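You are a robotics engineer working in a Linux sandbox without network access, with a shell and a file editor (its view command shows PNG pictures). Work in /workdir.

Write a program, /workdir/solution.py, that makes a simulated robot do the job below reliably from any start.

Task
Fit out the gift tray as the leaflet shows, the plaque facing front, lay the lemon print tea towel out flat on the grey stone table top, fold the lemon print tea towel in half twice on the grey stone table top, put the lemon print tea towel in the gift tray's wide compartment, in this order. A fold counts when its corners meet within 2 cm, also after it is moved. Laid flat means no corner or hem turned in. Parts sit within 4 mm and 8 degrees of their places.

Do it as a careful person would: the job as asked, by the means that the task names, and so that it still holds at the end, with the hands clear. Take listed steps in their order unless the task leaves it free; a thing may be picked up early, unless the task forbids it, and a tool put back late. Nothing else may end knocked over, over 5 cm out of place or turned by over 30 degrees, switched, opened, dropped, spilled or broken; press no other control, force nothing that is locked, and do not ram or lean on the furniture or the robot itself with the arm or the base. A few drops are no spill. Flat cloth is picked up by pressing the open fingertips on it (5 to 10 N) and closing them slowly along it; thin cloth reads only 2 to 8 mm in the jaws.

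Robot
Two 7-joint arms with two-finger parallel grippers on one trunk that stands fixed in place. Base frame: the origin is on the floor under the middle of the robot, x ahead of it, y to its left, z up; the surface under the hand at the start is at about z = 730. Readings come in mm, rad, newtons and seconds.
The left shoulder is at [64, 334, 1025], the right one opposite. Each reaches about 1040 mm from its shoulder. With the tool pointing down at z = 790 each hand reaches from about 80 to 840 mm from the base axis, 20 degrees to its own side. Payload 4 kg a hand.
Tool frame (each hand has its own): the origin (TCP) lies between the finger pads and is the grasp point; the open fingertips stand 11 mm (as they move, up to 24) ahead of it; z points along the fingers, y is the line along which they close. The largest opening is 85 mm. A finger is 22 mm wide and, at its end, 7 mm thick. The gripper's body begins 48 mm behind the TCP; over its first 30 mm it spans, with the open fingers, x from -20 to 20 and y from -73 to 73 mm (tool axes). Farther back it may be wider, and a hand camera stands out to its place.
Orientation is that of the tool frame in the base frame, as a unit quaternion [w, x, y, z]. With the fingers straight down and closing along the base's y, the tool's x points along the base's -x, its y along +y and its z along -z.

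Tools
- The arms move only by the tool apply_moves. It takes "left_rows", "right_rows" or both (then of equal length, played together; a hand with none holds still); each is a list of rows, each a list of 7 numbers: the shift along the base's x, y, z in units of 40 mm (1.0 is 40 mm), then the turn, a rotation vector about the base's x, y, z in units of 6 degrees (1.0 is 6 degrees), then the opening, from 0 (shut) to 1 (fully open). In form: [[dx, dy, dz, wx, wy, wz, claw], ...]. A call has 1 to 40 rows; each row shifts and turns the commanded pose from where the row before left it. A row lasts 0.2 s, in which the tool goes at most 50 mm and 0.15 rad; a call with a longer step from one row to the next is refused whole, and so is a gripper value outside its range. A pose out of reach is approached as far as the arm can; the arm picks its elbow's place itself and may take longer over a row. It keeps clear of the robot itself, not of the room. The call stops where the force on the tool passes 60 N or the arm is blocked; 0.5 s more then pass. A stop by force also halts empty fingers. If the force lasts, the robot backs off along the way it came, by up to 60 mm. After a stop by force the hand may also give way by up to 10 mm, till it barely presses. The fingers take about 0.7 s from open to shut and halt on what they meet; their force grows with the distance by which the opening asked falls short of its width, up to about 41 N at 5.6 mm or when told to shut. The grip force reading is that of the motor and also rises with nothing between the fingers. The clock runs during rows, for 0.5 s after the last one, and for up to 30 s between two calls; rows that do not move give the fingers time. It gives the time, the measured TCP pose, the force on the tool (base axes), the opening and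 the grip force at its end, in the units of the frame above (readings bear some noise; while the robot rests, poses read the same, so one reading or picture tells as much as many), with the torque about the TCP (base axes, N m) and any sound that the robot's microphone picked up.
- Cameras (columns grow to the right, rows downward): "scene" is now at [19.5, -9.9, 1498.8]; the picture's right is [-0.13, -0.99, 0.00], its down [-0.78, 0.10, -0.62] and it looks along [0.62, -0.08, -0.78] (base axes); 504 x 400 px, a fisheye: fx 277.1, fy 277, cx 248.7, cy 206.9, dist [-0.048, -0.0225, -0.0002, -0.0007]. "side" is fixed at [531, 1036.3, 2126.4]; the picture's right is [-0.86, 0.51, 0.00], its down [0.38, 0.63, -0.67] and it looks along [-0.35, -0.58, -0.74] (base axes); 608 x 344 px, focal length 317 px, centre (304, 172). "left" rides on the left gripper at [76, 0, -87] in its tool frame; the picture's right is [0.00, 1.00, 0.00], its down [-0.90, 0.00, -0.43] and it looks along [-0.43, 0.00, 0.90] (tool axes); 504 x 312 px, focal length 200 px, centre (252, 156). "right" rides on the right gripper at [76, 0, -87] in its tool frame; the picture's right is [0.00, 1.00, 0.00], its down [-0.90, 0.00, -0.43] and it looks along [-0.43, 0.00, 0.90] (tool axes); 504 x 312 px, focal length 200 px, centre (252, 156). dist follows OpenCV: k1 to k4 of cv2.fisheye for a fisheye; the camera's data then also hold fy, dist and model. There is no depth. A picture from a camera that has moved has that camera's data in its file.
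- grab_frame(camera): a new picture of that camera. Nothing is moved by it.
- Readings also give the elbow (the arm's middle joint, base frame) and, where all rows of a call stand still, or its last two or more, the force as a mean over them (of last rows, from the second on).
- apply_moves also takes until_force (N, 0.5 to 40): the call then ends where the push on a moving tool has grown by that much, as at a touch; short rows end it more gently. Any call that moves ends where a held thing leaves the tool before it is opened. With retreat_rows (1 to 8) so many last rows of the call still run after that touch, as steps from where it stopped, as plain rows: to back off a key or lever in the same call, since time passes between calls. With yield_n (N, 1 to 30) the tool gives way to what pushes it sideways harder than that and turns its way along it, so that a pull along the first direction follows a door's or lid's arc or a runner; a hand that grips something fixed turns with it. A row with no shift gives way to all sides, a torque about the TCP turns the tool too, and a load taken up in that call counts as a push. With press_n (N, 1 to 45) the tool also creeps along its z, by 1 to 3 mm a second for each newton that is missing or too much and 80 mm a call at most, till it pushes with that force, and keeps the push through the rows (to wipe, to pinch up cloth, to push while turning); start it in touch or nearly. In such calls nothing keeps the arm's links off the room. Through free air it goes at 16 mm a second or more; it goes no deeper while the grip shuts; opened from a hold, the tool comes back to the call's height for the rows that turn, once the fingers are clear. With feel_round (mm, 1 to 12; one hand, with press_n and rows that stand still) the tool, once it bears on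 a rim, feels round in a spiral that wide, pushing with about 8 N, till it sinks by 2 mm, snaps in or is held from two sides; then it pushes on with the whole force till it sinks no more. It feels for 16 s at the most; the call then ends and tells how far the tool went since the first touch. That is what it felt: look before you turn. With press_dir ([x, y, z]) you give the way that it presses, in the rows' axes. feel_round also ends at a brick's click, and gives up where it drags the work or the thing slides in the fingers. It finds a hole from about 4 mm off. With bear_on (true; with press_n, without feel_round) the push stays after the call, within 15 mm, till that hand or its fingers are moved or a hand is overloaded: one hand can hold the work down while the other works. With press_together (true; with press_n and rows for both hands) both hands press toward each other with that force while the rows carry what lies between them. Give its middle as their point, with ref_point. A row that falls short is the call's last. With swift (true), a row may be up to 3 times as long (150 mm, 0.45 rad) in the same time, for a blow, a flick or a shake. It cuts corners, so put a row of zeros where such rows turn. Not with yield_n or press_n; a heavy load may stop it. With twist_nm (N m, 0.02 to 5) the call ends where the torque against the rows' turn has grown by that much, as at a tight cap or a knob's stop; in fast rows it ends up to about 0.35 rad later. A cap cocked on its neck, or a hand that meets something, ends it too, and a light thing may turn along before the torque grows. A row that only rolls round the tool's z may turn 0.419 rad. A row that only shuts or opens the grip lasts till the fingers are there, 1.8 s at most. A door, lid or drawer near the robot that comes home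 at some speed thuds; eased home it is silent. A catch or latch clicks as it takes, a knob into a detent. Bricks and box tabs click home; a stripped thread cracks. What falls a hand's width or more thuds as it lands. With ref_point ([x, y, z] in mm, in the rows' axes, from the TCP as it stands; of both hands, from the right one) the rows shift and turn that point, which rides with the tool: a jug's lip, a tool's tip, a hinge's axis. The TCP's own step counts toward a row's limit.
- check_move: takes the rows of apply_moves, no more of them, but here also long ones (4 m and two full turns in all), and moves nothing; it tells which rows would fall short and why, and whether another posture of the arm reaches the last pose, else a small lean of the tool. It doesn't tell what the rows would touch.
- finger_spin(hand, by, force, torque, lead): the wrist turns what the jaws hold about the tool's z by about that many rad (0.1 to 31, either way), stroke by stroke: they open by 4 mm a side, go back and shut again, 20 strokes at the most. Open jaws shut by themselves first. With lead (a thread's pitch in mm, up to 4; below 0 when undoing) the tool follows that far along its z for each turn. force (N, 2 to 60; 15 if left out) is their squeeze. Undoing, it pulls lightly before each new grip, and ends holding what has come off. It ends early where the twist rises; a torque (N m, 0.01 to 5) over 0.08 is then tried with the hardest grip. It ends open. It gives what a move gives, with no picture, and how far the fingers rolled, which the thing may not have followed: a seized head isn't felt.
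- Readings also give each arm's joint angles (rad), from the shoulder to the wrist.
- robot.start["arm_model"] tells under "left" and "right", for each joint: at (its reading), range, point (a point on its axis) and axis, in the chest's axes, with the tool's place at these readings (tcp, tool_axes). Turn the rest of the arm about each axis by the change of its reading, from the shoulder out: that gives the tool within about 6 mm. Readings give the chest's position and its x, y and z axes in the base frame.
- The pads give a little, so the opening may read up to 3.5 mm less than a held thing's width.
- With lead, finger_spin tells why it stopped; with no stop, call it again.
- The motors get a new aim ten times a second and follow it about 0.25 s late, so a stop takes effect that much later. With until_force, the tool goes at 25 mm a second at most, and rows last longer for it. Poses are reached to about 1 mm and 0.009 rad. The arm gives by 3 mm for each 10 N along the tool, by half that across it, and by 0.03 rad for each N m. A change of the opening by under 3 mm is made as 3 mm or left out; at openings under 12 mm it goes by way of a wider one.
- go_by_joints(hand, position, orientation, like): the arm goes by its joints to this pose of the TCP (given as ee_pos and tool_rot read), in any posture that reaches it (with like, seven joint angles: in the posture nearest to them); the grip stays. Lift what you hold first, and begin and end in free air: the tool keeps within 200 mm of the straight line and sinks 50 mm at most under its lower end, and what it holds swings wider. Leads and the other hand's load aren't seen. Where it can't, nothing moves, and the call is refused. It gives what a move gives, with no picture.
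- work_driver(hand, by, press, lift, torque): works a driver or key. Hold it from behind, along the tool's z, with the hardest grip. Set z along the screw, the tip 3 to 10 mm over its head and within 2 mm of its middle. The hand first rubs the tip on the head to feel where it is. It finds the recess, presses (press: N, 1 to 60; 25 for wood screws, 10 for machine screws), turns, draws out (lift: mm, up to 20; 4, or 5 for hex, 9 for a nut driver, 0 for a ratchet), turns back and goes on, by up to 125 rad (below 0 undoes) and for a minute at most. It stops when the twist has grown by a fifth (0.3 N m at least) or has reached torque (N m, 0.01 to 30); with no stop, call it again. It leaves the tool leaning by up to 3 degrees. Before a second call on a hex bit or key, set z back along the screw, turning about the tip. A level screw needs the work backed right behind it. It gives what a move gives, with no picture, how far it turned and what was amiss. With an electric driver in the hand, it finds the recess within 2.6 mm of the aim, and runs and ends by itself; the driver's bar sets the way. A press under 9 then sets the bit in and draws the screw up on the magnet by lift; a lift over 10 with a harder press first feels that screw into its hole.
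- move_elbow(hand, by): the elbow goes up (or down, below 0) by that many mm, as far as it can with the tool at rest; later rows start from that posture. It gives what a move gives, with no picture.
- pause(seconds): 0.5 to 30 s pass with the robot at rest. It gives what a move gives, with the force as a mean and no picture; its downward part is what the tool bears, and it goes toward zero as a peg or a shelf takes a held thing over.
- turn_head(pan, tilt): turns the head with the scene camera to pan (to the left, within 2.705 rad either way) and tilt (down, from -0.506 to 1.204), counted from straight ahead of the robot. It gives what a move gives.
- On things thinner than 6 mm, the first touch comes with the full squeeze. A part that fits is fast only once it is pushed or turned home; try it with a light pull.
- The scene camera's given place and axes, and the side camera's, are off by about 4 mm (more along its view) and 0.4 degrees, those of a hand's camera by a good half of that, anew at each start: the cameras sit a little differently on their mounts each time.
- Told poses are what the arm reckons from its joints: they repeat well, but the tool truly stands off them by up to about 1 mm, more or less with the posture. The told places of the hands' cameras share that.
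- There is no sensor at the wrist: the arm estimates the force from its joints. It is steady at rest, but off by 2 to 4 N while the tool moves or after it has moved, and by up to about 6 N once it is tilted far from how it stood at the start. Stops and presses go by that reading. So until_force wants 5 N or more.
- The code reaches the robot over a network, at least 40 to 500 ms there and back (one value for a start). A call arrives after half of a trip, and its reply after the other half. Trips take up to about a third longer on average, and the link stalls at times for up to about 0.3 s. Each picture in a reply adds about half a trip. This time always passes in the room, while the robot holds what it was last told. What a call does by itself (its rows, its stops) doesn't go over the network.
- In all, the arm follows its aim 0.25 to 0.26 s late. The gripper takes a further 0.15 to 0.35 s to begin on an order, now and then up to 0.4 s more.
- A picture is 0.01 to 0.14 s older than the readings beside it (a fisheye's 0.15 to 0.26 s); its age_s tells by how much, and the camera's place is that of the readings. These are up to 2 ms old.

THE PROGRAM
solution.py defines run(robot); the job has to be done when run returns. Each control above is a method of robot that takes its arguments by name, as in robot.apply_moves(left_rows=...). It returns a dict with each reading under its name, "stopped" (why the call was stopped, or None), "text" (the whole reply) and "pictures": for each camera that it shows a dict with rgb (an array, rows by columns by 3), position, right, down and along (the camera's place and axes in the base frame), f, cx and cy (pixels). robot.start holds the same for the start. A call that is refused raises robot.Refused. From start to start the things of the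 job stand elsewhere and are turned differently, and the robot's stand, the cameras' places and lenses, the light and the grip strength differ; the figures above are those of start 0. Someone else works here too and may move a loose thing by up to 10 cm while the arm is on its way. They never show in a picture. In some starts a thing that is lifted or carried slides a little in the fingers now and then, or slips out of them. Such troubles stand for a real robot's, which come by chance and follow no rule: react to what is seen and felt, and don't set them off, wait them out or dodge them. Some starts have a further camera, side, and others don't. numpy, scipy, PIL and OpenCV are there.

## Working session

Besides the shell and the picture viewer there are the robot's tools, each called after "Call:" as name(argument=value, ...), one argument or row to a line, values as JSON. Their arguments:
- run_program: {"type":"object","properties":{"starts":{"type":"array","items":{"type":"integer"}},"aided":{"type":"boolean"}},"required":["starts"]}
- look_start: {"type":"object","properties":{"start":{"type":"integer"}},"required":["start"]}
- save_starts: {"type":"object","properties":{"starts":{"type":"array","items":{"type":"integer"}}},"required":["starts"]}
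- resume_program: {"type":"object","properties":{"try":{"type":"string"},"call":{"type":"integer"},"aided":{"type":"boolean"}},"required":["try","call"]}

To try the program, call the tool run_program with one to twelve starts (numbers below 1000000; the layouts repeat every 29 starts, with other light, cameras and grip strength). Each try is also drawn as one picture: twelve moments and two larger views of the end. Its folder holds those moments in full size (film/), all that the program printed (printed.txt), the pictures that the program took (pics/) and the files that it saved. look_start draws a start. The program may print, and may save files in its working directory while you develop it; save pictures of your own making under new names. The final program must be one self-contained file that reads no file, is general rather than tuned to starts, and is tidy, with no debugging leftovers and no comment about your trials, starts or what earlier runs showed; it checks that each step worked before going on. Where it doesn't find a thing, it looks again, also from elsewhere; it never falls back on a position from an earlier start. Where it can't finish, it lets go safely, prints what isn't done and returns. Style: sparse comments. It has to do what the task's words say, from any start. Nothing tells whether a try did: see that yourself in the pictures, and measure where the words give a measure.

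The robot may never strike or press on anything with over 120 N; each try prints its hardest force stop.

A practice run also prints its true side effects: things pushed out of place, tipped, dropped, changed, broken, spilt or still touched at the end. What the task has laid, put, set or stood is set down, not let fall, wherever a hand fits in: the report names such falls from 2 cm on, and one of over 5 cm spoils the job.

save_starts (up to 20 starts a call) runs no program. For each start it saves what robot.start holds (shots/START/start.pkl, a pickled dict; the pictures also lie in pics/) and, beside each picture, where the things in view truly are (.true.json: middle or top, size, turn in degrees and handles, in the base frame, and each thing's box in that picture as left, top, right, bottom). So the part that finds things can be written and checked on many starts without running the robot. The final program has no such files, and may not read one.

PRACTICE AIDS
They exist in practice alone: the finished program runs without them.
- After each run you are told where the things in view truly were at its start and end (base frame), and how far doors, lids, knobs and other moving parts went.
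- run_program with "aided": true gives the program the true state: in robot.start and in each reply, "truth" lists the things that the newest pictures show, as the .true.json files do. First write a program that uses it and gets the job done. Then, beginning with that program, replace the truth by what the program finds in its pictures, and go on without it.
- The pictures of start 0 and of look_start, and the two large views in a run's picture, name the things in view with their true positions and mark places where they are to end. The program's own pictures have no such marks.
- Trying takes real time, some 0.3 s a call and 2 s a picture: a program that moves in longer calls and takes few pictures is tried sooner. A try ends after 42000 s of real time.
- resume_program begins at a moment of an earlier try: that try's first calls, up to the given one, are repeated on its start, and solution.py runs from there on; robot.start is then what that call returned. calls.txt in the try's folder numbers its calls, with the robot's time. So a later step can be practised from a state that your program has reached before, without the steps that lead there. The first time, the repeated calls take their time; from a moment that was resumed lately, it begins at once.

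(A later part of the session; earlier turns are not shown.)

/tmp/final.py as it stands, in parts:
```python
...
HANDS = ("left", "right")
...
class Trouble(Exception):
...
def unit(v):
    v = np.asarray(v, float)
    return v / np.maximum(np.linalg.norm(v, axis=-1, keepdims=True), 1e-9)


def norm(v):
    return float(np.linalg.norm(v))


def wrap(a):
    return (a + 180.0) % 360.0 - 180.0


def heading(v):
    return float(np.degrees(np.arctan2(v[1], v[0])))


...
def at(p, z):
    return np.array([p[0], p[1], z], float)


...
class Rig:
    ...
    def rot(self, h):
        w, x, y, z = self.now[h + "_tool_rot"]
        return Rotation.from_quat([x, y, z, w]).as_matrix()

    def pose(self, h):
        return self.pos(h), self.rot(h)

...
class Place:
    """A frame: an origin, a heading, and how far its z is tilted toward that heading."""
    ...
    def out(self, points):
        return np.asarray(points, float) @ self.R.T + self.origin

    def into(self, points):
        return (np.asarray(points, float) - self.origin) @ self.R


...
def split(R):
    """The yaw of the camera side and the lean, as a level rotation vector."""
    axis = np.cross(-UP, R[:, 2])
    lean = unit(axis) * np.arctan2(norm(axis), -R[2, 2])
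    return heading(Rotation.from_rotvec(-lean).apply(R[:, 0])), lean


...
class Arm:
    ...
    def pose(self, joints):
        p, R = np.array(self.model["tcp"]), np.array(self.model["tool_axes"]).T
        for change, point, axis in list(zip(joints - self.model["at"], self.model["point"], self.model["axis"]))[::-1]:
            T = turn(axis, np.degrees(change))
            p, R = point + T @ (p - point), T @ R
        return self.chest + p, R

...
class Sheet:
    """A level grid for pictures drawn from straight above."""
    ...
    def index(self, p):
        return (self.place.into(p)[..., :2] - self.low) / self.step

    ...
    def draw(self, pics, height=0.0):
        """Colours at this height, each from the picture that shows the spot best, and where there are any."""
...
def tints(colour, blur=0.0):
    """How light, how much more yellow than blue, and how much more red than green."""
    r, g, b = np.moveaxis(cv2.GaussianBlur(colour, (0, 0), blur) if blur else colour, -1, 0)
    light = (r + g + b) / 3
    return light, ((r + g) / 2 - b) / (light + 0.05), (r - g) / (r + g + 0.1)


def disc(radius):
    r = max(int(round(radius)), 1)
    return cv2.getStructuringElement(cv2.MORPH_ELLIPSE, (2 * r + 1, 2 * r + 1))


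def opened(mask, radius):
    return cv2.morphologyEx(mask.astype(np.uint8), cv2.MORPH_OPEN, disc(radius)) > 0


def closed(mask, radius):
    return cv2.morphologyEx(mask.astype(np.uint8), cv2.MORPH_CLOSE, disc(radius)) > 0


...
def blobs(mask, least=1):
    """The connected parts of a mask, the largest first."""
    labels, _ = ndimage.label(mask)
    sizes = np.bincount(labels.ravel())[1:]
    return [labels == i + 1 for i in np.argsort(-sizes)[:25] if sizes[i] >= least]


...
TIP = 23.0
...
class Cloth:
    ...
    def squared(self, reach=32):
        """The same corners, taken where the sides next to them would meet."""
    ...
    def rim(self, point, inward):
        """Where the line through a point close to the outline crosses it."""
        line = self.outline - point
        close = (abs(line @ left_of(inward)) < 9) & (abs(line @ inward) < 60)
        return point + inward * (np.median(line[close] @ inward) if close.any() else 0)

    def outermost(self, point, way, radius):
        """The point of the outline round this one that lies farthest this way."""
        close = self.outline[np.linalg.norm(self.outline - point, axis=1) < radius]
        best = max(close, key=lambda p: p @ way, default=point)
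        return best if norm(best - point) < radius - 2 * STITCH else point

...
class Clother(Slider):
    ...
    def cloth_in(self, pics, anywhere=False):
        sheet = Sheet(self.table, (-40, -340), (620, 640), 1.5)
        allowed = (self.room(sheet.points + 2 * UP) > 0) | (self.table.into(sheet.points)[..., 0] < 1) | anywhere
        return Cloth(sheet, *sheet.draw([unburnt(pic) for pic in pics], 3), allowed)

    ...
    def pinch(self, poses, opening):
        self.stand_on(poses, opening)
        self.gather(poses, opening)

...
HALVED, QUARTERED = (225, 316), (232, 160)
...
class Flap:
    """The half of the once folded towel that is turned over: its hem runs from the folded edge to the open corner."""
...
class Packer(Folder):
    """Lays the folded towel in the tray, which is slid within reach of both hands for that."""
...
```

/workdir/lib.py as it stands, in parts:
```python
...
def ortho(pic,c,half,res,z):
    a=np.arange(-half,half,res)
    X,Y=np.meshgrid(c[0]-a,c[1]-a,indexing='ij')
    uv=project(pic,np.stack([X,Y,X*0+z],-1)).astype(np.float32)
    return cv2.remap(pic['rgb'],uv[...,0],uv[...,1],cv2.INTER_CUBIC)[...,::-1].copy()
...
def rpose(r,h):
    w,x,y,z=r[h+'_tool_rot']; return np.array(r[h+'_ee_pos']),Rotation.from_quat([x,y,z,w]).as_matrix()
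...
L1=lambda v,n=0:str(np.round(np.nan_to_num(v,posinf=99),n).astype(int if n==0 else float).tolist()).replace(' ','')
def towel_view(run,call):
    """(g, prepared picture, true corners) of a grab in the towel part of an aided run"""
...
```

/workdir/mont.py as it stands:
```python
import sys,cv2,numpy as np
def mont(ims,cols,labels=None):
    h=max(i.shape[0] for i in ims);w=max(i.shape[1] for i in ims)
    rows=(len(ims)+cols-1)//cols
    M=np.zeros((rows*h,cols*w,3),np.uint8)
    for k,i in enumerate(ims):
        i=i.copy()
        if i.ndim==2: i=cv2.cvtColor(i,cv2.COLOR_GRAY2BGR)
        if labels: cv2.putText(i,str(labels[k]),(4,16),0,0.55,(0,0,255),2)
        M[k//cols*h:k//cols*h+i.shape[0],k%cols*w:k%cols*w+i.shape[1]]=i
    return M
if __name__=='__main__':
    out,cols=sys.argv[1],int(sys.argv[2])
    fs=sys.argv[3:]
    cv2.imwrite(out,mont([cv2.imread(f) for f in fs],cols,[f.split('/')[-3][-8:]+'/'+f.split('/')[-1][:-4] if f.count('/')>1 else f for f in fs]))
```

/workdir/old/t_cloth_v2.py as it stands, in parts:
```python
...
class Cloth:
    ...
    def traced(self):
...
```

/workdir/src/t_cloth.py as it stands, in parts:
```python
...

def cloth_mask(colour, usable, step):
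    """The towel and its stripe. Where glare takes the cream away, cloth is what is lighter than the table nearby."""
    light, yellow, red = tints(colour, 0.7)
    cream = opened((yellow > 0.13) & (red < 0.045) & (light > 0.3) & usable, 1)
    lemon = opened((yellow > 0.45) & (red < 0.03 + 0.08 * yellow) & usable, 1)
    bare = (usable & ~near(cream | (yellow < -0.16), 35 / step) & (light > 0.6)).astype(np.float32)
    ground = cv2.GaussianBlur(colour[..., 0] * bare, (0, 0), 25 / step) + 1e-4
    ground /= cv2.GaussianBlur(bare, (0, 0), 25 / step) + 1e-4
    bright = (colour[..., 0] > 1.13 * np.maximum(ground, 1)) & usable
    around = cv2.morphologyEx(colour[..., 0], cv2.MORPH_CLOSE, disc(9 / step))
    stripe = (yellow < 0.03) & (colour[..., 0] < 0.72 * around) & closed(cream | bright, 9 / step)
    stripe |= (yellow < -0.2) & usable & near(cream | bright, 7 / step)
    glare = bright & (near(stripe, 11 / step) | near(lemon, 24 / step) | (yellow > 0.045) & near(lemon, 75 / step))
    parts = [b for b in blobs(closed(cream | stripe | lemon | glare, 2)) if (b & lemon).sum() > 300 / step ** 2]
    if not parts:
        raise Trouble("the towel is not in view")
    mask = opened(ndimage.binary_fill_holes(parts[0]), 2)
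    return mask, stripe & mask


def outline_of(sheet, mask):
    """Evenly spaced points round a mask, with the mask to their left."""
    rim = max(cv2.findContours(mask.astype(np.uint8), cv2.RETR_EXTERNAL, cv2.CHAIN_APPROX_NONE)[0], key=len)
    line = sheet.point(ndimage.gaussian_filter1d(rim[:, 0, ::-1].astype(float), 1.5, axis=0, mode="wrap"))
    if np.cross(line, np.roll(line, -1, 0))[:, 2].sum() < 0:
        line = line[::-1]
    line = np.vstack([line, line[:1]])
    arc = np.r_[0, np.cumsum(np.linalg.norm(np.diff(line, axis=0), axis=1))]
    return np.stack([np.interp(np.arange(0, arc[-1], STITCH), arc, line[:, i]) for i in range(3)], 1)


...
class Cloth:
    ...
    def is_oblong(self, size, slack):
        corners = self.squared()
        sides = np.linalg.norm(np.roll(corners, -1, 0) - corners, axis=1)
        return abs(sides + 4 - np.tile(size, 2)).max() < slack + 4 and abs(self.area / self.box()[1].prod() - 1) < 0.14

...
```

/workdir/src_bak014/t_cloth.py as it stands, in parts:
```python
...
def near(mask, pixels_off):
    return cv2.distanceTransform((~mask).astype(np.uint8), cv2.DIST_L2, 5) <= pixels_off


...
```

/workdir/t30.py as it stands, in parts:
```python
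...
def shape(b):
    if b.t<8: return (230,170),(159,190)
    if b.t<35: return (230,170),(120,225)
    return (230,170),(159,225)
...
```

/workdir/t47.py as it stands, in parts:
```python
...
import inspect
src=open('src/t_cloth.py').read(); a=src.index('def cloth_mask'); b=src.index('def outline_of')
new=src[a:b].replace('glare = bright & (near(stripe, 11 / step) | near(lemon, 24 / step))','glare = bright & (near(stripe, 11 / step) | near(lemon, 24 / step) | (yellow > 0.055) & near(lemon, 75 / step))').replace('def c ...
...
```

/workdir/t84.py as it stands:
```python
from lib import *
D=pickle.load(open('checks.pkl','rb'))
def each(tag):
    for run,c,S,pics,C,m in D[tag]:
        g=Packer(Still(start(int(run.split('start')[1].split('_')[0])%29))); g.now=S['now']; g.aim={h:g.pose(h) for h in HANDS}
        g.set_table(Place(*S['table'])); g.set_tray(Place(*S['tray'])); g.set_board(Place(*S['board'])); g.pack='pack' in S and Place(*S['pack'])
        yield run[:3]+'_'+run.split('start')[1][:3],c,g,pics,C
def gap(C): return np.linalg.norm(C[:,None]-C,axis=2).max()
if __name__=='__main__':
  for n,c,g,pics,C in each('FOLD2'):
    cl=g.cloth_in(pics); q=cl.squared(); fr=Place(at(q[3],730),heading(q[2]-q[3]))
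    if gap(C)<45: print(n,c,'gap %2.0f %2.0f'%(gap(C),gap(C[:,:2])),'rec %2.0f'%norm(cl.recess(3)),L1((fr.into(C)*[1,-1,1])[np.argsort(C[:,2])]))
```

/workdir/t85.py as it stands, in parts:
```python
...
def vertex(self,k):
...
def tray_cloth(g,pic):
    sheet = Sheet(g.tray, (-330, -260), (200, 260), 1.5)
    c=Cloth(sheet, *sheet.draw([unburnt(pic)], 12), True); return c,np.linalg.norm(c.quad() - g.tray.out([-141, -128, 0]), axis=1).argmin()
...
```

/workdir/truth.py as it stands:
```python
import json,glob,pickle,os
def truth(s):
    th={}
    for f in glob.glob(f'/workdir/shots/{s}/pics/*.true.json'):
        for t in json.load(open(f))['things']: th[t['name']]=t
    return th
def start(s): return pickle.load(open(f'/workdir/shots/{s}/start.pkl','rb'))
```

View /workdir/v/b.png

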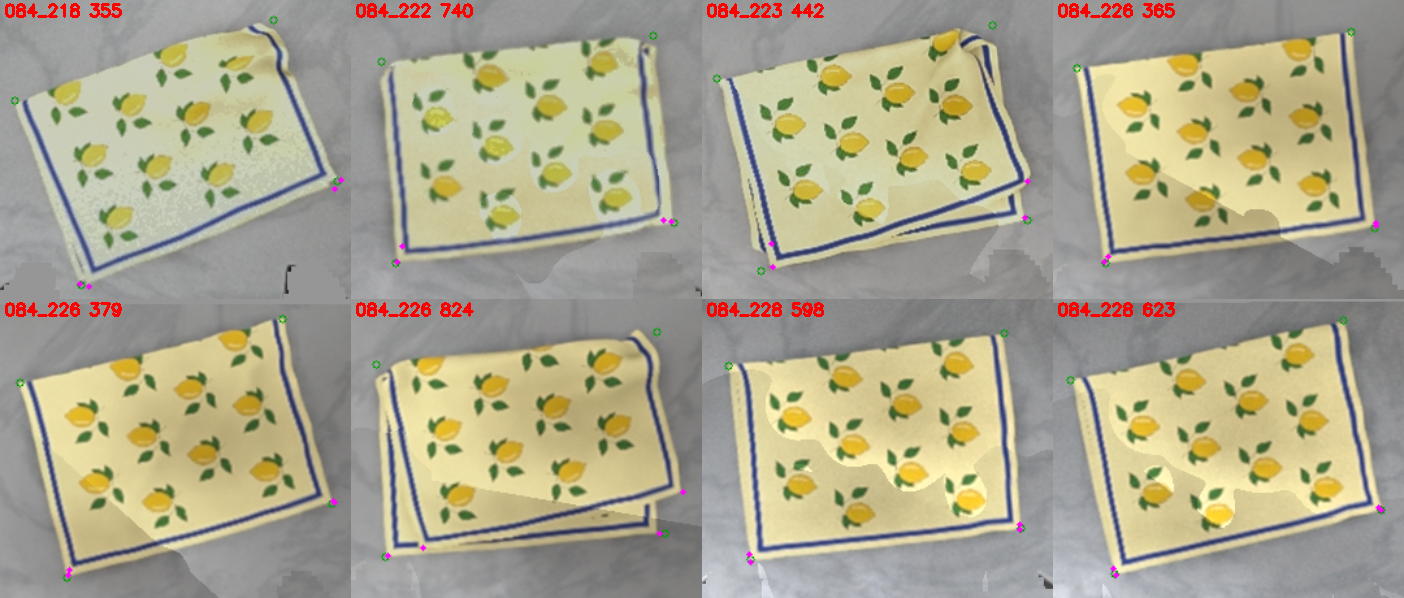

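```bash
cd /workdir && cat > t87.py <<'E'
from lib import *
import re
def tc(e):
    o=[o for o in e[2].get('truth') or [] if 'towel' in o['name']]; return np.array(o[0]['own_corners']) if o else None
if __name__=='__main__':
 for f in sorted(glob.glob('runs/0[78]*_start*/out.txt')):
    run=f.split('/')[1]; T=open(f).read()
    if 'FOLD1' not in T or int(run[:3])<74: continue
    L=pickle.load(open(f'runs/{run}/log.pkl','rb'))
    for m in re.finditer(r'shear (-?\d+)\n((?:   pinch.*\n)+)(?:.*\n){1,3}?FOLD1 .*gap (\S+) c=(\d+)',T):
        c=int(m[4]); k=max(i for i in range(c) if L[i][1].get('press_n')==8); pk=Place(*L[c-1][2]['state']['pack'])
        A,B,C=tc(L[k-1]),tc(L[k]),pk.into(tc(L[c-1])); tl,tr=(rpose(L[k][2],h) for h in HANDS); fr=Place(at((tl[0]+tr[0])/2,730),heading(tl[0]-tr[0])-90)
        a,b=fr.into(A),fr.into(B); o=[np.argmax(a[:,0]*sx+a[:,1]*sy) for sx,sy in ((1,1),(1,-1),(-1,1),(-1,-1))]; a,b,C=a[o],b[o],C[o]
        # ahead half (+x) is the lower one
        sk=[wrap(2*(heading(t[1][:,1])-fr.yaw))/2 for t in (tl,tr)]
        print(run[:3],run[-3:],'sh%4s'%m[1],'true %3.0f'%((a[:2,1].sum()-a[2:,1].sum())/2),'after %3.0f'%((b[:2,1].sum()-b[2:,1].sum())/2),'skew',L1(sk),'len diff',L1(-a[2:,0]-a[:2,0]),L1(-b[2:,0]-b[:2,0]),'gath',L1(a[:2,0]-a[2:,0]-b[:2,0]+b[2:,0]),[L[k][2][h+'_gripper_width'] for h in HANDS],'-> x',L1(C[:2,0]-C[2:,0]),'y',L1(C[:2,1]-C[2:,1]),m[2].count('\n'))
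E
python3 t87.py
```

```text
074 181 sh   1 true -12 after  -7 skew [-2,-1] len diff [0,-2] [4,-5] gath [34,39] [2.8, 2.8] -> x [24,7] y [-21,-6] 1
074 182 sh -20 true  18 after  15 skew [14,14] len diff [-20,-2] [-16,-9] gath [46,37] [2.9, 6.0] -> x [-6,3] y [22,0] 1
074 183 sh -16 true   8 after   8 skew [15,14] len diff [-12,2] [-3,-3] gath [43,46] [2.8, 2.4] -> x [5,6] y [4,-4] 1
074 183 sh -11 true   5 after   8 skew [10,10] len diff [-13,13] [-2,9] gath [43,42] [3.2, 2.8] -> x [4,24] y [-5,14] 1
074 185 sh   3 true -12 after  -3 skew [-3,-3] len diff [-5,-2] [0,-6] gath [41,41] [2.7, 2.7] -> x [12,4] y [-2,-2] 1
074 186 sh  17 true -21 after  -9 skew [-16,-15] len diff [-7,0] [-1,8] gath [45,40] [2.7, 2.7] -> x [25,6] y [-22,-1] 1
074 186 sh  -9 true   0 after  -4 skew [10,9] len diff [5,-4] [10,0] gath [33,42] [3.3, 2.7] -> x [21,8] y [-22,-3] 1
074 187 sh -12 true   6 after   7 skew [11,11] len diff [-10,8] [2,5] gath [42,45] [2.7, 2.7] -> x [2,10] y [-4,-5] 1
074 188 sh   2 true  -6 after   0 skew [-2,-2] len diff [-7,-3] [1,-6] gath [41,41] [2.6, 2.6] -> x [3,5] y [-5,-4] 1
074 190 sh  -2 true  -6 after  -2 skew [2,2] len diff [-5,-2] [0,-7] gath [39,39] [2.8, 3.1] -> x [5,5] y [-9,-7] 1
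074 191 sh  11 true -20 after   0 skew [-12,-12] len diff [-5,-1] [-1,-8] gath [42,35] [3.1, 3.6] -> x [5,1] y [-3,-2] 1
074 192 sh  -0 true -10 after  -4 skew [0,0] len diff [-10,-6] [-4,-12] gath [41,39] [3.0, 3.7] -> x [8,19] y [-11,-11] 1
074 192 sh -17 true   3 after  -1 skew [14,14] len diff [-12,-2] [2,-3] gath [44,47] [3.3, 3.0] -> x [-5,4] y [-8,-4] 1
080 181 sh  16 true -22 after  -3 skew [-15,-15] len diff [-10,-5] [2,-5] gath [40,40] [2.8, 2.8] -> x [23,2] y [-12,0] 1
080 181 sh  15 true -31 after -22 skew [-16,-15] len diff [-12,-32] [-13,-29] gath [38,44] [2.5, 2.8] -> x [17,-19] y [-4,-23] 1
081 181 sh   3 true -11 after  -5 skew [-3,-3] len diff [-6,-2] [-2,-7] gath [38,39] [2.8, 2.8] -> x [8,6] y [-4,-4] 1
082 193 sh  -9 true   0 after  -6 skew [9,9] len diff [-3,6] [-2,5] gath [40,47] [3.2, 2.9] -> x [4,9] y [-7,-6] 1
082 194 sh   5 true  -7 after  -0 skew [-5,-5] len diff [-6,-1] [0,1] gath [42,44] [2.8, 2.8] -> x [6,12] y [-5,-3] 1
082 196 sh  -3 true  -3 after  -4 skew [2,2] len diff [-1,-1] [1,-1] gath [30,42] [3.1, 2.7] -> x [6,8] y [-10,-6] 1
082 201 sh   8 true -11 after  -8 skew [-8,-8] len diff [-8,0] [-9,-2] gath [47,46] [2.9, 2.9] -> x [7,26] y [-8,-6] 1
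082 201 sh  10 true -17 after  -2 skew [-10,-10] len diff [-10,2] [-3,-4] gath [40,48] [2.4, 2.9] -> x [0,34] y [-7,-7] 1
082 203 sh  -6 true   1 after   6 skew [5,6] len diff [-7,-7] [2,-32] gath [38,72] [2.9, 2.9] -> x [4,-1] y [-6,-7] 1
082 204 sh  -3 true  -5 after  -5 skew [3,3] len diff [-5,2] [0,-1] gath [42,35] [2.9, 2.9] -> x [3,11] y [-12,-9] 1
084 217 sh   2 true  -6 after  -1 skew [-2,-2] len diff [-6,-3] [-2,-4] gath [44,33] [2.9, 2.9] -> x [3,6] y [-5,-4] 1
084 218 sh -15 true   3 after  11 skew [14,14] len diff [-3,-2] [5,-25] gath [45,45] [2.7, 2.7] -> x [5,-8] y [9,10] 1
084 218 sh -11 true   5 after   2 skew [10,10] len diff [-5,3] [0,0] gath [32,40] [3.1, 3.1] -> x [6,11] y [-5,0] 1
084 219 sh   1 true  -2 after  -6 skew [-1,-1] len diff [7,-7] [0,-3] gath [39,40] [2.7, 2.7] -> x [6,5] y [0,-4] 1
084 221 sh -17 true  11 after   3 skew [14,14] len diff [-7,6] [0,2] gath [43,42] [3.2, 3.5] -> x [6,4] y [-5,-5] 1
084 222 sh -19 true   6 after   8 skew [14,14] len diff [-12,2] [5,-4] gath [34,46] [2.8, 2.8] -> x [6,3] y [-1,-5] 1
084 222 sh   1 true -10 after  -4 skew [-1,-1] len diff [1,-7] [13,-6] gath [43,44] [3.2, 2.8] -> x [17,-3] y [-8,-9] 1
084 223 sh  11 true -20 after   2 skew [-11,-11] len diff [0,-6] [5,-24] gath [42,35] [2.8, 1.6] -> x [27,-40] y [-5,13] 1
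084 224 sh -11 true   4 after   1 skew [10,10] len diff [-9,-1] [-2,0] gath [37,44] [3.2, 2.8] -> x [4,6] y [-2,-4] 1
084 225 sh -11 true   1 after   1 skew [11,11] len diff [-2,13] [1,5] gath [46,45] [3.1, 2.8] -> x [7,12] y [-9,-7] 1
084 226 sh  10 true -15 after  -0 skew [-11,-11] len diff [-6,-2] [0,-5] gath [36,45] [2.9, 2.9] -> x [6,4] y [-4,-2] 1
084 226 sh -24 true  16 after  20 skew [14,15] len diff [-10,-8] [-2,-28] gath [48,49] [3.3, 2.9] -> x [-4,-44] y [42,34] 1
084 227 sh -18 true   6 after  -3 skew [14,14] len diff [-10,-1] [-1,-4] gath [45,44] [3.2, 2.8] -> x [-2,5] y [-8,-11] 1
084 227 sh -18 true  14 after   1 skew [15,15] len diff [-2,-3] [0,2] gath [42,45] [3.2, 2.3] -> x [2,3] y [-4,1] 1
084 228 sh  10 true  -9 after  -7 skew [-9,-9] len diff [4,-7] [5,0] gath [44,42] [2.7, 2.7] -> x [9,5] y [1,1] 1
```

```bash
cd /workdir && cat > t88.py <<'E'
from t87 import *
ims=[];labs=[]
for f in sorted(glob.glob('runs/08[0-9]_start*/out.txt')):
    run=f.split('/')[1]; T=open(f).read()
    if 'unroll' not in T or int(run[:3])<int(sys.argv[1]): continue
    L=pickle.load(open(f'runs/{run}/log.pkl','rb'))
    for m in re.finditer(r'FOLD1 .*c=(\d+)\n.*traced.*\nS\d+l a=[\d.]+ n=\d.* c=(\d+).*\n *unroll c=(\d+)',T):
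        c0,c,u=map(int,m.groups()); V=[towel_view(run,k) for k in range(c0-4,c0+1) if L[k-1][0]=='grab_frame']; a,b,cc,d=V[-1][0].cloth_in([v[1] for v in V]).squared(); width=norm(a-d)
        g,pic,C=towel_view(run,c); cloth=g.cloth_in([pic]); g.aim={h:g.pose(h) for h in HANDS}; _,b,cc,d=cloth.squared()
        sides = [unit(cloth.rim(d + (width - clear) * unit(b - cc), unit(cc - d)) - d) for clear in (65, 90)]
        flap, tip = Flap([b, d + width * max(sides, key=lambda side: side @ (d - cc))], [cc, d]), g.tip("right")
        bite=(cloth.rim(tip + 30 * flap.out - 50 * flap.along, -flap.out) - tip) @ flap.out
        o=np.argsort(np.linalg.norm(C-tip,axis=1)); F=lambda v:np.stack([v@flap.along,v@flap.out],-1); R=g.rot('right')
        k=max(i+1 for i in range(u) if L[i][0]=='grab_frame'); g2,p2,C2=towel_view(run,k); cl=g2.cloth_in([p2]); low=cl.outermost(d,flap.along-flap.out,50)
        C3=tc(L[u-1]); t3=(lambda p,R:p+TIP*R[:,2])(*rpose(next(L[i][2] for i in range(u-1,0,-1) if 'right_ee_pos' in L[i][2]),'right')); C4=tc(L[u+7]) if tc(L[u+7]) is not None else tc(L[u+6])
        print(run[:3],run[-3:],'ear %.0f'%((flap.hem[1]-tip)@flap.along),L1(F(C[o[:2]]-tip)[:,0]),'bite %.0f'%bite,L1(-(C[o[:2]]-tip)@R[:,2]),'d',L1(F(C[o[2:]]-d)),'low',L1(F(low-d)),L1(F(C2[o[2:]]-low)),'then',L1(F(C3[o[2:]]-C2[o[2:]]).mean(0)),'top-tip',L1(F(C4[o[:2]]-t3)),'err',L1(F(C4[o[:2]].mean(0)-C4[o[2:]].mean(0))))
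        im=ortho(p2,d,70,.6,733); px=lambda p:(int((d[1]-p[1]+70)/.6),int((d[0]-p[0]+70)/.6))
        for p in cl.outline: cv2.circle(im,px(p),1,(0,0,255),-1)
        cv2.circle(im,px(low),5,(0,160,0),2)
        for p in C2[o[2:]]: cv2.circle(im,px(p),3,(255,0,255),-1)
        ims.append(im); labs.append(run[-3:])
cv2.imwrite('v/b.png',mont(ims,6,labs))
E
python3 t88.py 84; python3 t74.py 70 | tail -22
```

```text
084 217 ear 16 [12,1] bite 49 [41,44] d [[-7,-3],[-3,-6]] low [0,0] [[-14,-17],[-12,-19]] then [0,0] top-tip [[23,-58],[14,-53]] err [-6,-2]
084 218 ear 29 [24,25] bite 29 [25,29] d [[-6,7],[-1,3]] low [0,0] [[-11,-2],[-7,-7]] then [0,0] top-tip [[23,-36],[26,-41]] err [-1,3]
084 219 ear 25 [20,24] bite 35 [31,29] d [[-2,5],[-7,2]] low [0,0] [[-9,2],[-13,-3]] then [0,0] top-tip [[35,-21],[37,-17]] err [-1,-1]
hem narrow 0.55 20 mean 0.71 open 7 flat 0 85/4 89/4 67/3 83/4 48/2 84/4 85/4 36/0 87/4 36/2 77/3 75/2 60/2 84/4
hem narrow 0.7 15 mean 0.82 open 9 flat 0 88/4 85/4 85/3 84/4 90/4 78/2 86/4 85/4 64/2 84/4 86/4 90/3 67/3 86/4
hem narrow 0.85 15 mean 0.86 open 8 flat 0 85/2 85/4 78/4 87/3 88/4 85/4 86/4 86/2 88/3 78/3 93/3 85/4 88/3 85/4
hem yaw0 0.45 1 mean 0.77 open 0 flat 0 77/2
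hem yaw0 0.55 3 mean 0.78 open 2 flat 0 83/3 76/4 76/4
hem yaw0 0.7 6 mean 0.74 open 4 flat 0 81/4 77/3 76/4 57/3 77/4 77/4
hem yaw0 0.85 9 mean 0.78 open 6 flat 0 85/4 77/4 85/2 75/3 77/4 76/2 76/4 76/4 78/4
hem yaw180 0 1 mean 0.33 open 0 flat 0 33/1
hem yaw180 0.45 3 mean 0.44 open 0 flat 0 52/4 28/1 52/2
hem yaw180 0.55 8 mean 0.58 open 3 flat 0 64/3 41/1 36/2 77/4 59/1 77/4 48/3 66/4
hem yaw180 0.7 11 mean 0.77 open 6 flat 0 81/3 76/4 77/3 84/4 76/4 77/4 77/4 67/2 75/3 81/3 76/4
hem yaw180 0.85 20 mean 0.78 open 14 flat 0 87/4 77/4 76/4 80/2 84/4 77/4 77/4 76/3 75/3 77/4 74/3 76/4 75/2 78/4
tip narrow 0 113 mean 0.45 open 0 flat 0 44/1 28/1 35/1 52/1 28/3 32/0 46/1 63/2 34/1 22/1 40/1 42/1 52/0 26/1
tip narrow 0.45 35 mean 0.60 open 1 flat 0 48/0 48/2 48/1 64/0 61/1 59/2 81/1 42/1 67/2 65/1 86/1 67/0 35/2 42/1
tip narrow 0.55 12 mean 0.70 open 1 flat 0 66/1 59/2 77/4 61/2 79/2 94/2 46/1 90/2 50/2 83/2 73/2 59/1
tip narrow 0.7 1 mean 0.73 open 0 flat 0 73/1
tip narrow 0.85 2 mean 0.86 open 0 flat 0 86/1 87/2
tip wide 0 28 mean 0.52 open 1 flat 1 36/1 53/2 44/1 61/0 57/1 45/1 56/2 56/2 62/1 49/1 31/1 33/1 28/0 72/2
tip wide 0.45 13 mean 0.71 open 0 flat 0 80/1 87/3 76/2 82/2 56/2 57/2 85/3 62/1 59/3 68/2 49/2 88/1 75/2
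tip wide 0.55 12 mean 0.76 open 0 flat 0 88/2 79/2 86/2 91/2 85/2 60/1 87/2 73/1 64/2 44/0 89/2 64/1
tip wide 0.7 2 mean 0.84 open 0 flat 0 86/2 83/1
tip wide 0.85 4 mean 0.81 open 0 flat 0 80/2 91/2 75/2 80/1Traceback (most recent call last):
  File "/workdir/t88.py", line 14, in <module>
    k=max(i+1 for i in range(u) if L[i][0]=='grab_frame'); g2,p2,C2=towel_view(run,k); cl=g2.cloth_in([p2]); low=cl.outermost(d,flap.along-flap.out,50)
                                                                                          ~~~~~~~~~~~^^^^^^
  File "<string>", line 1955, in cloth_in
  File "<string>", line 1745, in __init__
  File "<string>", line 1702, in cloth_mask
lib.Trouble: the towel is not in view
```

```bash
cd /workdir && sed -i "s/if L\[i\]\[0\]=='grab_frame'); g2/if L[i][0]=='grab_frame' and L[i][1]['camera']=='right'); g2/; s/'top-tip',L1(F(C4\[o\[:2\]\]-t3))/'tip-low',L1(F(t3-low)),'top-tip',L1(F(C4[o[:2]]-t3))/" t88.py && python3 t88.py 82
```

```text
082 193 ear 38 [19,36] bite 38 [33,19] d [[-3,1],[-2,-4]] low [-9,-14] [[1,5],[1,-1]] then [-2,-24] tip-low [8,36] top-tip [[19,-26],[42,-16]] err [29,25]
082 196 ear 21 [18,16] bite 41 [29,32] d [[-10,6],[-4,-2]] low [-14,2] [[-2,4],[0,-3]] then [1,-7] tip-low [-20,34] top-tip [[21,-40],[12,-40]] err [-5,1]
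082 201 ear 19 [8,18] bite 38 [34,31] d [[-5,9],[-6,4]] low [-12,3] [[0,6],[0,1]] then [1,-3] tip-low [-19,38] top-tip [[30,-34],[35,-34]] err [3,0]
082 204 ear 19 [19,21] bite 12 [-1,-4] d [[2,8],[3,0]] low [1,4] [[1,4],[2,-3]] then [-11,-16] tip-low [-19,34] top-tip [[16,-7],[22,4]] err [4,34]
084 217 ear 16 [12,1] bite 49 [41,44] d [[-7,-3],[-3,-6]] low [-11,-1] [[-2,-2],[1,-5]] then [-1,-13] tip-low [-22,34] top-tip [[23,-58],[14,-53]] err [-6,-2]
084 218 ear 29 [24,25] bite 29 [25,29] d [[-6,7],[-1,3]] low [-9,2] [[-2,3],[4,-2]] then [-1,-7] tip-low [-28,32] top-tip [[23,-36],[26,-41]] err [-1,3]
084 219 ear 25 [20,24] bite 35 [31,29] d [[-2,5],[-7,2]] low [-9,1] [[0,-1],[-6,-3]] then [1,1] tip-low [-31,34] top-tip [[35,-21],[37,-17]] err [-1,-1]
084 221 ear 23 [16,20] bite 32 [27,25] d [[-2,8],[0,4]] low [-5,8] [[-2,-1],[-2,-5]] then [0,-8] tip-low [-29,35] top-tip [[25,-34],[28,-39]] err [-5,6]
084 222 ear 27 [26,26] bite 34 [24,24] d [[2,1],[2,0]] low [2,-1] [[-2,-1],[-4,-3]] then [-5,-11] tip-low [-32,38] top-tip [[26,-42],[26,-40]] err [2,12]
084 222 ear 31 [26,35] bite 33 [21,22] d [[-14,6],[2,0]] low [-2,-2] [[-12,2],[1,-1]] then [-3,-8] tip-low [-32,41] top-tip [[40,-33],[41,-28]] err [10,24]
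084 224 ear 33 [21,36] bite 33 [31,21] d [[-2,2],[0,0]] low [-5,4] [[-1,-2],[1,-3]] then [2,-2] tip-low [-30,36] top-tip [[21,-47],[32,-42]] err [-4,0]
084 225 ear 30 [22,24] bite 30 [20,19] d [[-5,10],[0,1]] low [-6,5] [[-1,4],[2,-4]] then [6,-4] tip-low [-31,34] top-tip [[22,-35],[32,-41]] err [-13,1]
084 226 ear 28 [28,29] bite 32 [22,21] d [[-6,1],[0,-2]] low [0,0] [[-10,-4],[-5,-7]] then [-1,-3] tip-low [-31,37] top-tip [[30,-27],[35,-14]] err [12,21]
084 227 ear 31 [25,24] bite 31 [19,25] d [[-2,10],[-2,3]] low [-1,0] [[-1,6],[-2,-1]] then [0,-5] tip-low [-31,38] top-tip [[28,-39],[27,-32]] err [-4,13]
084 227 ear 28 [23,18] bite 39 [28,34] d [[-14,0],[-10,-2]] low [-10,-1] [[-4,-2],[-2,-2]] then [0,-1] tip-low [-32,37] top-tip [[26,-34],[22,-44]] err [-9,1]
084 228 ear 22 [25,22] bite 31 [22,31] d [[2,8],[-6,4]] low [0,0] [[-10,10],[-19,5]] then [-4,-6] tip-low [-26,34] top-tip [[28,-27],[23,-43]] err [20,-2]
```

View /workdir/v/b.png

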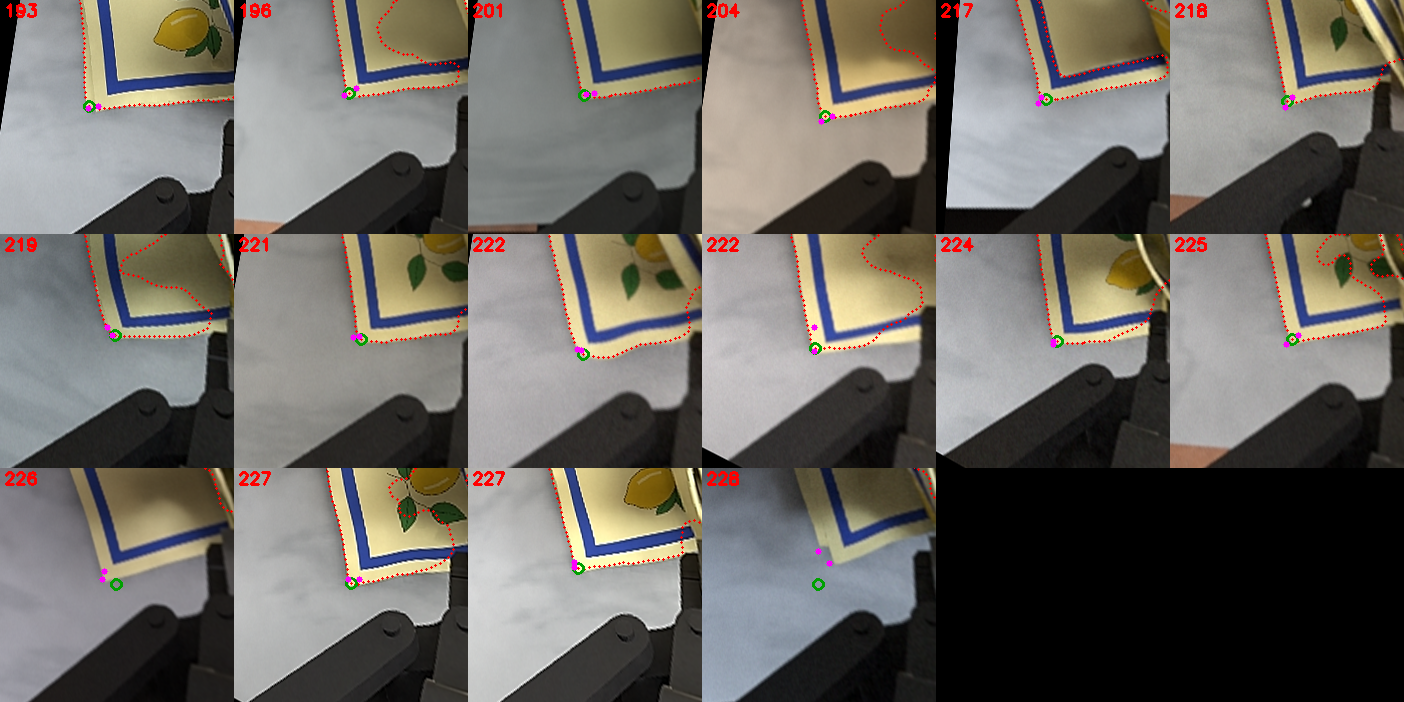

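```bash
cd /workdir && cat > t89.py <<'E'
from t85 import *
ims=[];labs=[];last=('',0)
for tag in ('FOLD2','TRAY'):
  for n,c,g,pics,C in each(tag):
    if n[:3]<'082' or (n==last[0] and c-last[1]<60): continue
    last=(n,c)
    try: cl,k=(g.cloth_in(pics),3) if tag=='FOLD2' else tray_cloth(g,pics[-1])
    except Trouble: continue
    if cl.area<15000: continue
    q=np.roll(cl.squared(),-k,0); far=max(q[1],q[3],key=lambda p:norm(p-q[0])); sh=Sheet(Place(q[0],heading(far-q[0])),(-15,-100),(250,15),.95)
    ims.append(np.clip(sh.draw(pics,5 if tag=='FOLD2' else 12)[0]*150,0,255).astype(np.uint8)[::-1,::-1,::-1].copy()); labs.append(n[4:]+tag[0])
cv2.imwrite('v/b.png',mont(ims,12,labs))
E
python3 t89.py
```

```text
(no output)
```

View /workdir/v/b.png

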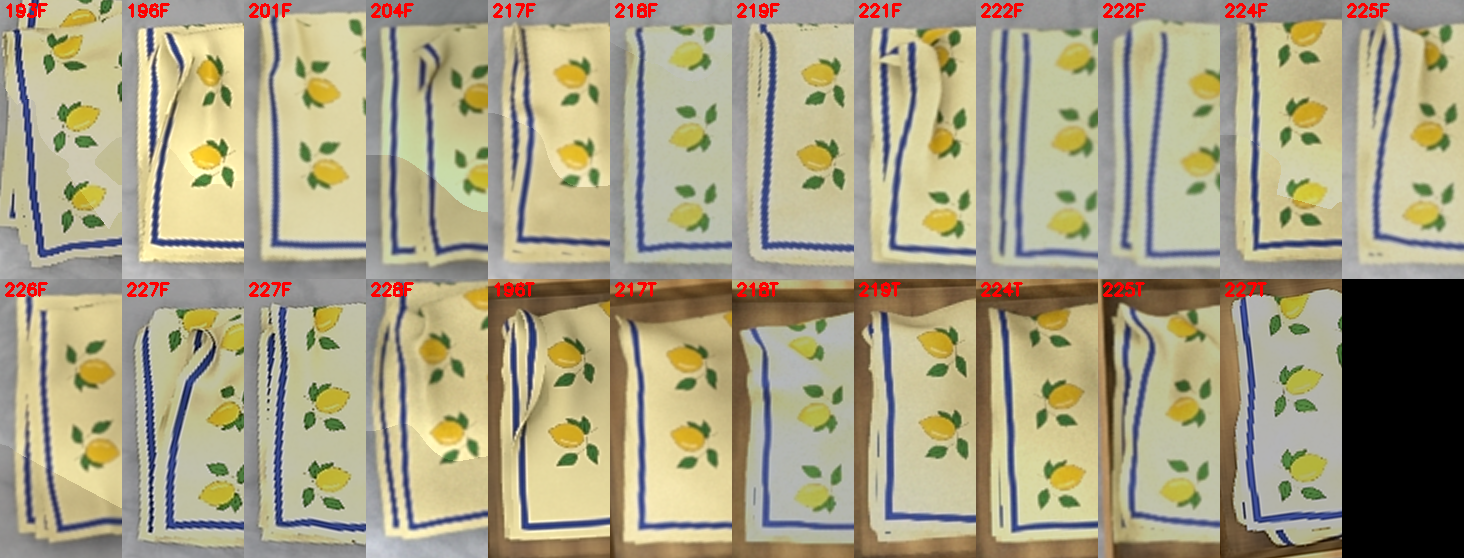

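```bash
cd /workdir && cp -r src src_084 && cat ed.py && python3 - <<'E'
from ed import *
f='src/t_cloth.py'
t=open(f).read()
a=t.index('def cloth_mask'); b=t.index('def outline_of')
t=t[:a]+'''def hull_of(mask):
    hull = np.zeros(mask.shape, np.uint8)
    if mask.any():
        cv2.fillConvexPoly(hull, cv2.convexHull(np.argwhere(mask)[:, ::-1].astype(np.int32)), 1)
    return hull > 0


def cloth_mask(colour, usable, step):
    """The towel and its stripe. Where glare takes the cream away, cloth is what is lighter than the table nearby,
    and where it whitens the table too, what the print encloses."""
    def on_table(values):
        weighted, weight = (cv2.GaussianBlur(np.float32(image), (0, 0), 25 / step) for image in (values * bare, bare))
        return weighted / (weight + 1e-4)

    def largest(mask):
        parts = [part for part in blobs(closed(mask, 2)) if (part & (lemon | stripe)).sum() > 300 / step ** 2]
        if not parts:
            raise Trouble("the towel is not in view")
        return parts[0]

    light, yellow, red = tints(colour, 0.7)
    cream = opened((yellow > 0.13) & (red < 0.045) & (light > 0.3) & usable, 1)
    lemon = opened((yellow > 0.45) & (red < 0.03 + 0.08 * yellow) & usable, 1)
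    bare = usable & ~near(cream | (yellow < -0.16), 35 / step) & (light > 0.6)
    bright = (colour[..., 0] > 1.13 * (1 + np.maximum(on_table(colour[..., 0] - 1), 0))) & usable
    white = (colour[..., 0] > 1.15) & usable & (on_table(colour[..., 0] > 1.3) > 0.12)
    around = cv2.morphologyEx(colour[..., 0], cv2.MORPH_CLOSE, disc(9 / step))
    stripe = (yellow < 0.03) & (colour[..., 0] < np.where(white, 0.55, 0.72) * around) & closed(cream | bright, 9 / step)
    stripe |= (yellow < -0.2) & usable & near(cream | bright | white, 7 / step)
    glare = bright & (near(stripe, 11 / step) | near(lemon, 24 / step)) & ~white | (bright | white) & (yellow > 0.045) & near(lemon, 75 / step)
    sure = cream | stripe | lemon | glare | white & near(stripe, 9 / step)
    sure &= largest(sure | white & near(sure, 40 / step))
    mask = opened(ndimage.binary_fill_holes(largest(sure | white & hull_of(sure))), 2)
    return mask, stripe & mask


'''+t[b:]
open(f,'w').write(t)
E
cat > t90.py <<'E'
from t85 import *
import t76
old={}; exec(''.join(open(f).read() for f in sorted(glob.glob('/workdir/src_084/[a-y]_*.py'))),old)
def burn(g,pic,level):
    rgb=pic['rgb'].astype(float); k=level/np.median((rgb/np.maximum(pic['colour'],1e-3))[...,1]); grey=np.median((rgb/np.maximum(pic['colour'],1e-3)).reshape(-1,3),0)*k
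    new=np.clip(rgb*k,0,255).astype(np.uint8); return dict(pic,rgb=new,colour=(new/grey*max(1,level/255)).astype(np.float32))
def oldcloth(g,pics): return old['Clother'].cloth_in(g,pics)
def draw(cl,ref):
    im=np.clip(cl.colour*150,0,255).astype(np.uint8)[...,::-1].copy(); ix=lambda p:tuple(int(v) for v in np.round(cl.sheet.index(p)[::-1]))
    for p in ref.outline: cv2.circle(im,ix(p),1,(0,160,0),-1)
    for p in cl.outline: cv2.circle(im,ix(p),1,(255,0,255),-1)
    i,j=np.clip(cl.sheet.index(ref.middle).astype(int)-[150,170],0,np.array(im.shape[:2])-[300,340]); return cv2.resize(im[i:i+300,j:j+340][::-1,::-1],None,fx=.72,fy=.72,interpolation=cv2.INTER_AREA)
if __name__=='__main__':
  S=[(n,c,g,p,t) for t in ('FOLD1','FOLD2') for n,c,g,p,C in each(t) if n[:3]>='082'][::3]; ims=[];labs=[]
  for n,c,g,pics,t in S:
    ref=oldcloth(g,pics); size=HALVED if t=='FOLD1' else QUARTERED; out=[]
    for level in (0,225,245,265,300):
        P=[burn(g,p,level) for p in pics] if level else pics; r=[]
        for f in (oldcloth,Packer.cloth_in):
            try: cl=f(g,P); r.append('%2d%s%2d'%(min(99,np.linalg.norm(cl.squared()-ref.squared(),axis=1).max()),'+' if cl.is_oblong(size,13) else '-',min(99,abs(norm(vertex(cl,3)[0])-norm(vertex(ref,3)[0])))))
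            except Exception as e: r.append('  X  ')
        out.append('>'.join(r))
        if level in (245,300) and '-' in r[1] and ref.is_oblong(size,13): ims.append(draw(cl,ref)); labs.append('%s %d'%(n[4:],level))
    print(n[4:],t[-1],' | '.join(out))
  cv2.imwrite('v/b.png',mont(ims[:18],6,labs))
E
time python3 t90.py
```

```text
def sub(f,a,b):
    f='/workdir/'+f; t=open(f).read(); assert t.count(a)==1,(f,a,t.count(a)); open(f,'w').write(t.replace(a,b))
def cut(f,a,z,b):
    """replace from a up to (not including) z"""
    f='/workdir/'+f; t=open(f).read(); assert t.count(a)==1,(f,a,t.count(a)); i=t.index(a); j=t.index(z,i+len(a)) if z else len(t); open(f,'w').write(t[:i]+b+t[j:])
193 1  0+ 0> 0+ 0 | 20+ 0>15+ 0 | 99- 0>99-99 | 99-99>99- 9 | 99-99>10- 2
196 1  0+ 0> 4+ 3 | 85-99>99-99 | 89-99>99-99 | 99-99>99-99 | 99-99>99-99
203 1  0- 0> 0- 0 |  8- 7>45-40 | 99-99>99-99 | 99-99>99-99 | 99-99> 6- 0
218 1  0- 0> 0- 0 | 50- 4> 4- 4 | 99- 3>99-99 | 98-99>99- 5 | 99-99>10+10
221 1  0+ 0> 0+ 0 |  2+ 2> 2+ 2 | 52- 1>99-57 | 99-99>38-99 | 99-99>99- 9
223 1  0+ 0> 0+ 0 | 37- 3>38- 2 | 99-99>99-99 | 99-99>99- 3 | 99-99> 9+ 0
226 1  0+ 0> 0+ 0 |  1+ 1> 1+ 0 | 74-99>99-31 | 93-99>35-15 | 99-99>99- 8
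227 1  0+ 0> 0+ 0 |  5+ 0> 2+ 0 | 99-32>99-27 | 99-55>99-99 | 99-99>11- 2
228 1  0+ 0> 1+ 1 | 43-99> 2+ 0 | 92-99>18-14 | 99-99>99-36 | 99-99>99-99
196 2  0+ 0> 0+ 1 | 99-99> 6+ 6 | 99-99>99-99 | 99-99>99- 5 | 99-99>99- 9
217 2  0+ 0> 0+ 0 | 17+ 1> 3+ 3 | 99-99>99-99 | 99-99>99-99 | 99-99>12+13
218 2  0+ 0> 0+ 0 | 38- 0>38- 0 | 99-35>99-56 | 99-99>99- 1 | 99-99>11+ 4
221 2  0+ 0> 0+ 0 | 45-99>22- 0 | 99-48>99-48 | 97-99>99-34 | 99-99>10+11
222 2  0+ 0> 0+ 0 |  2+ 1> 3+ 2 | 99-99>99-99 | 99-99>99-99 | 99-99>14+10
224 2  0+ 0> 0+ 0 |  1+ 0> 1+ 0 | 31-99>99-99 | 99-23>99-99 | 99-99>99- 2
226 2  0+ 0> 0+ 0 |  1+ 0> 1+ 0 | 60- 8>99-99 | 86-99>99- 1 | 99-99> 6+ 1
227 2  0+ 0> 0+ 0 | 18+ 0>18+ 0 | 99-34>99-99 | 99-99>99-99 | 99-99>23- 2
real	1m30.361s
user	1m28.932s
sys	0m2.271s
```

View /workdir/v/b.png

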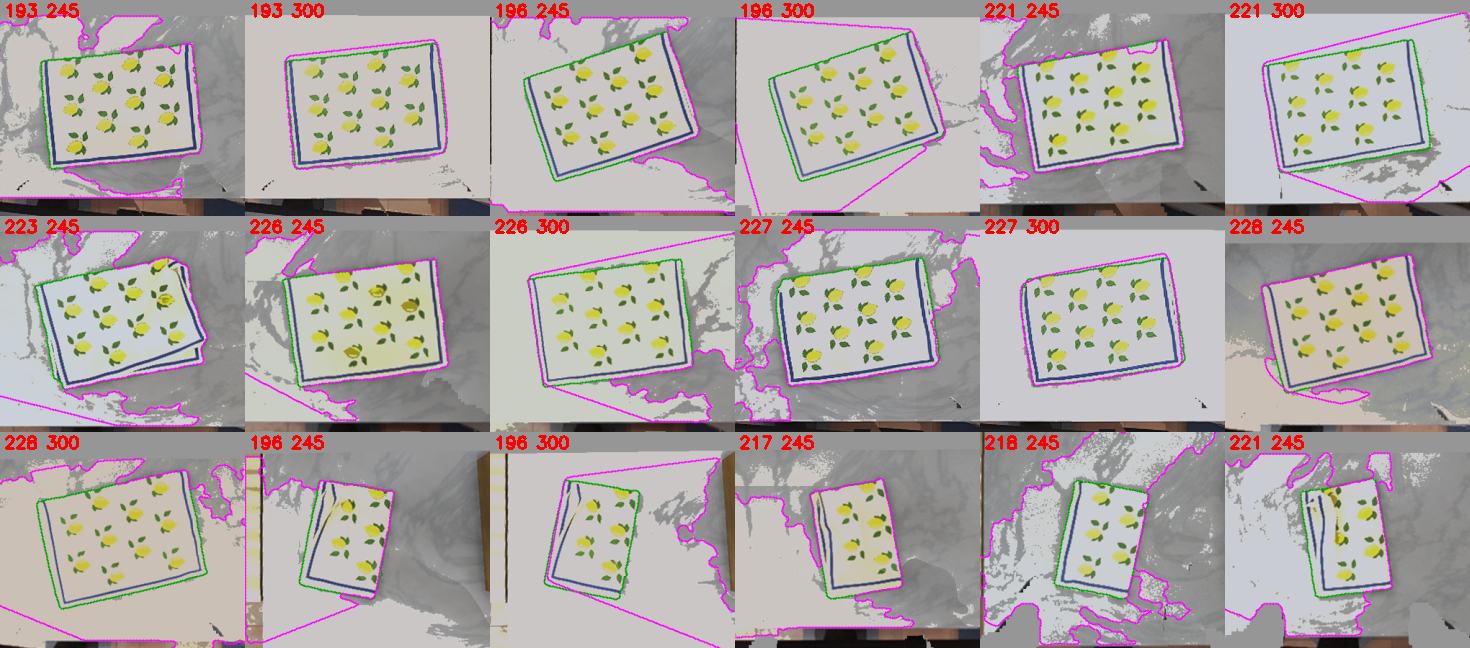

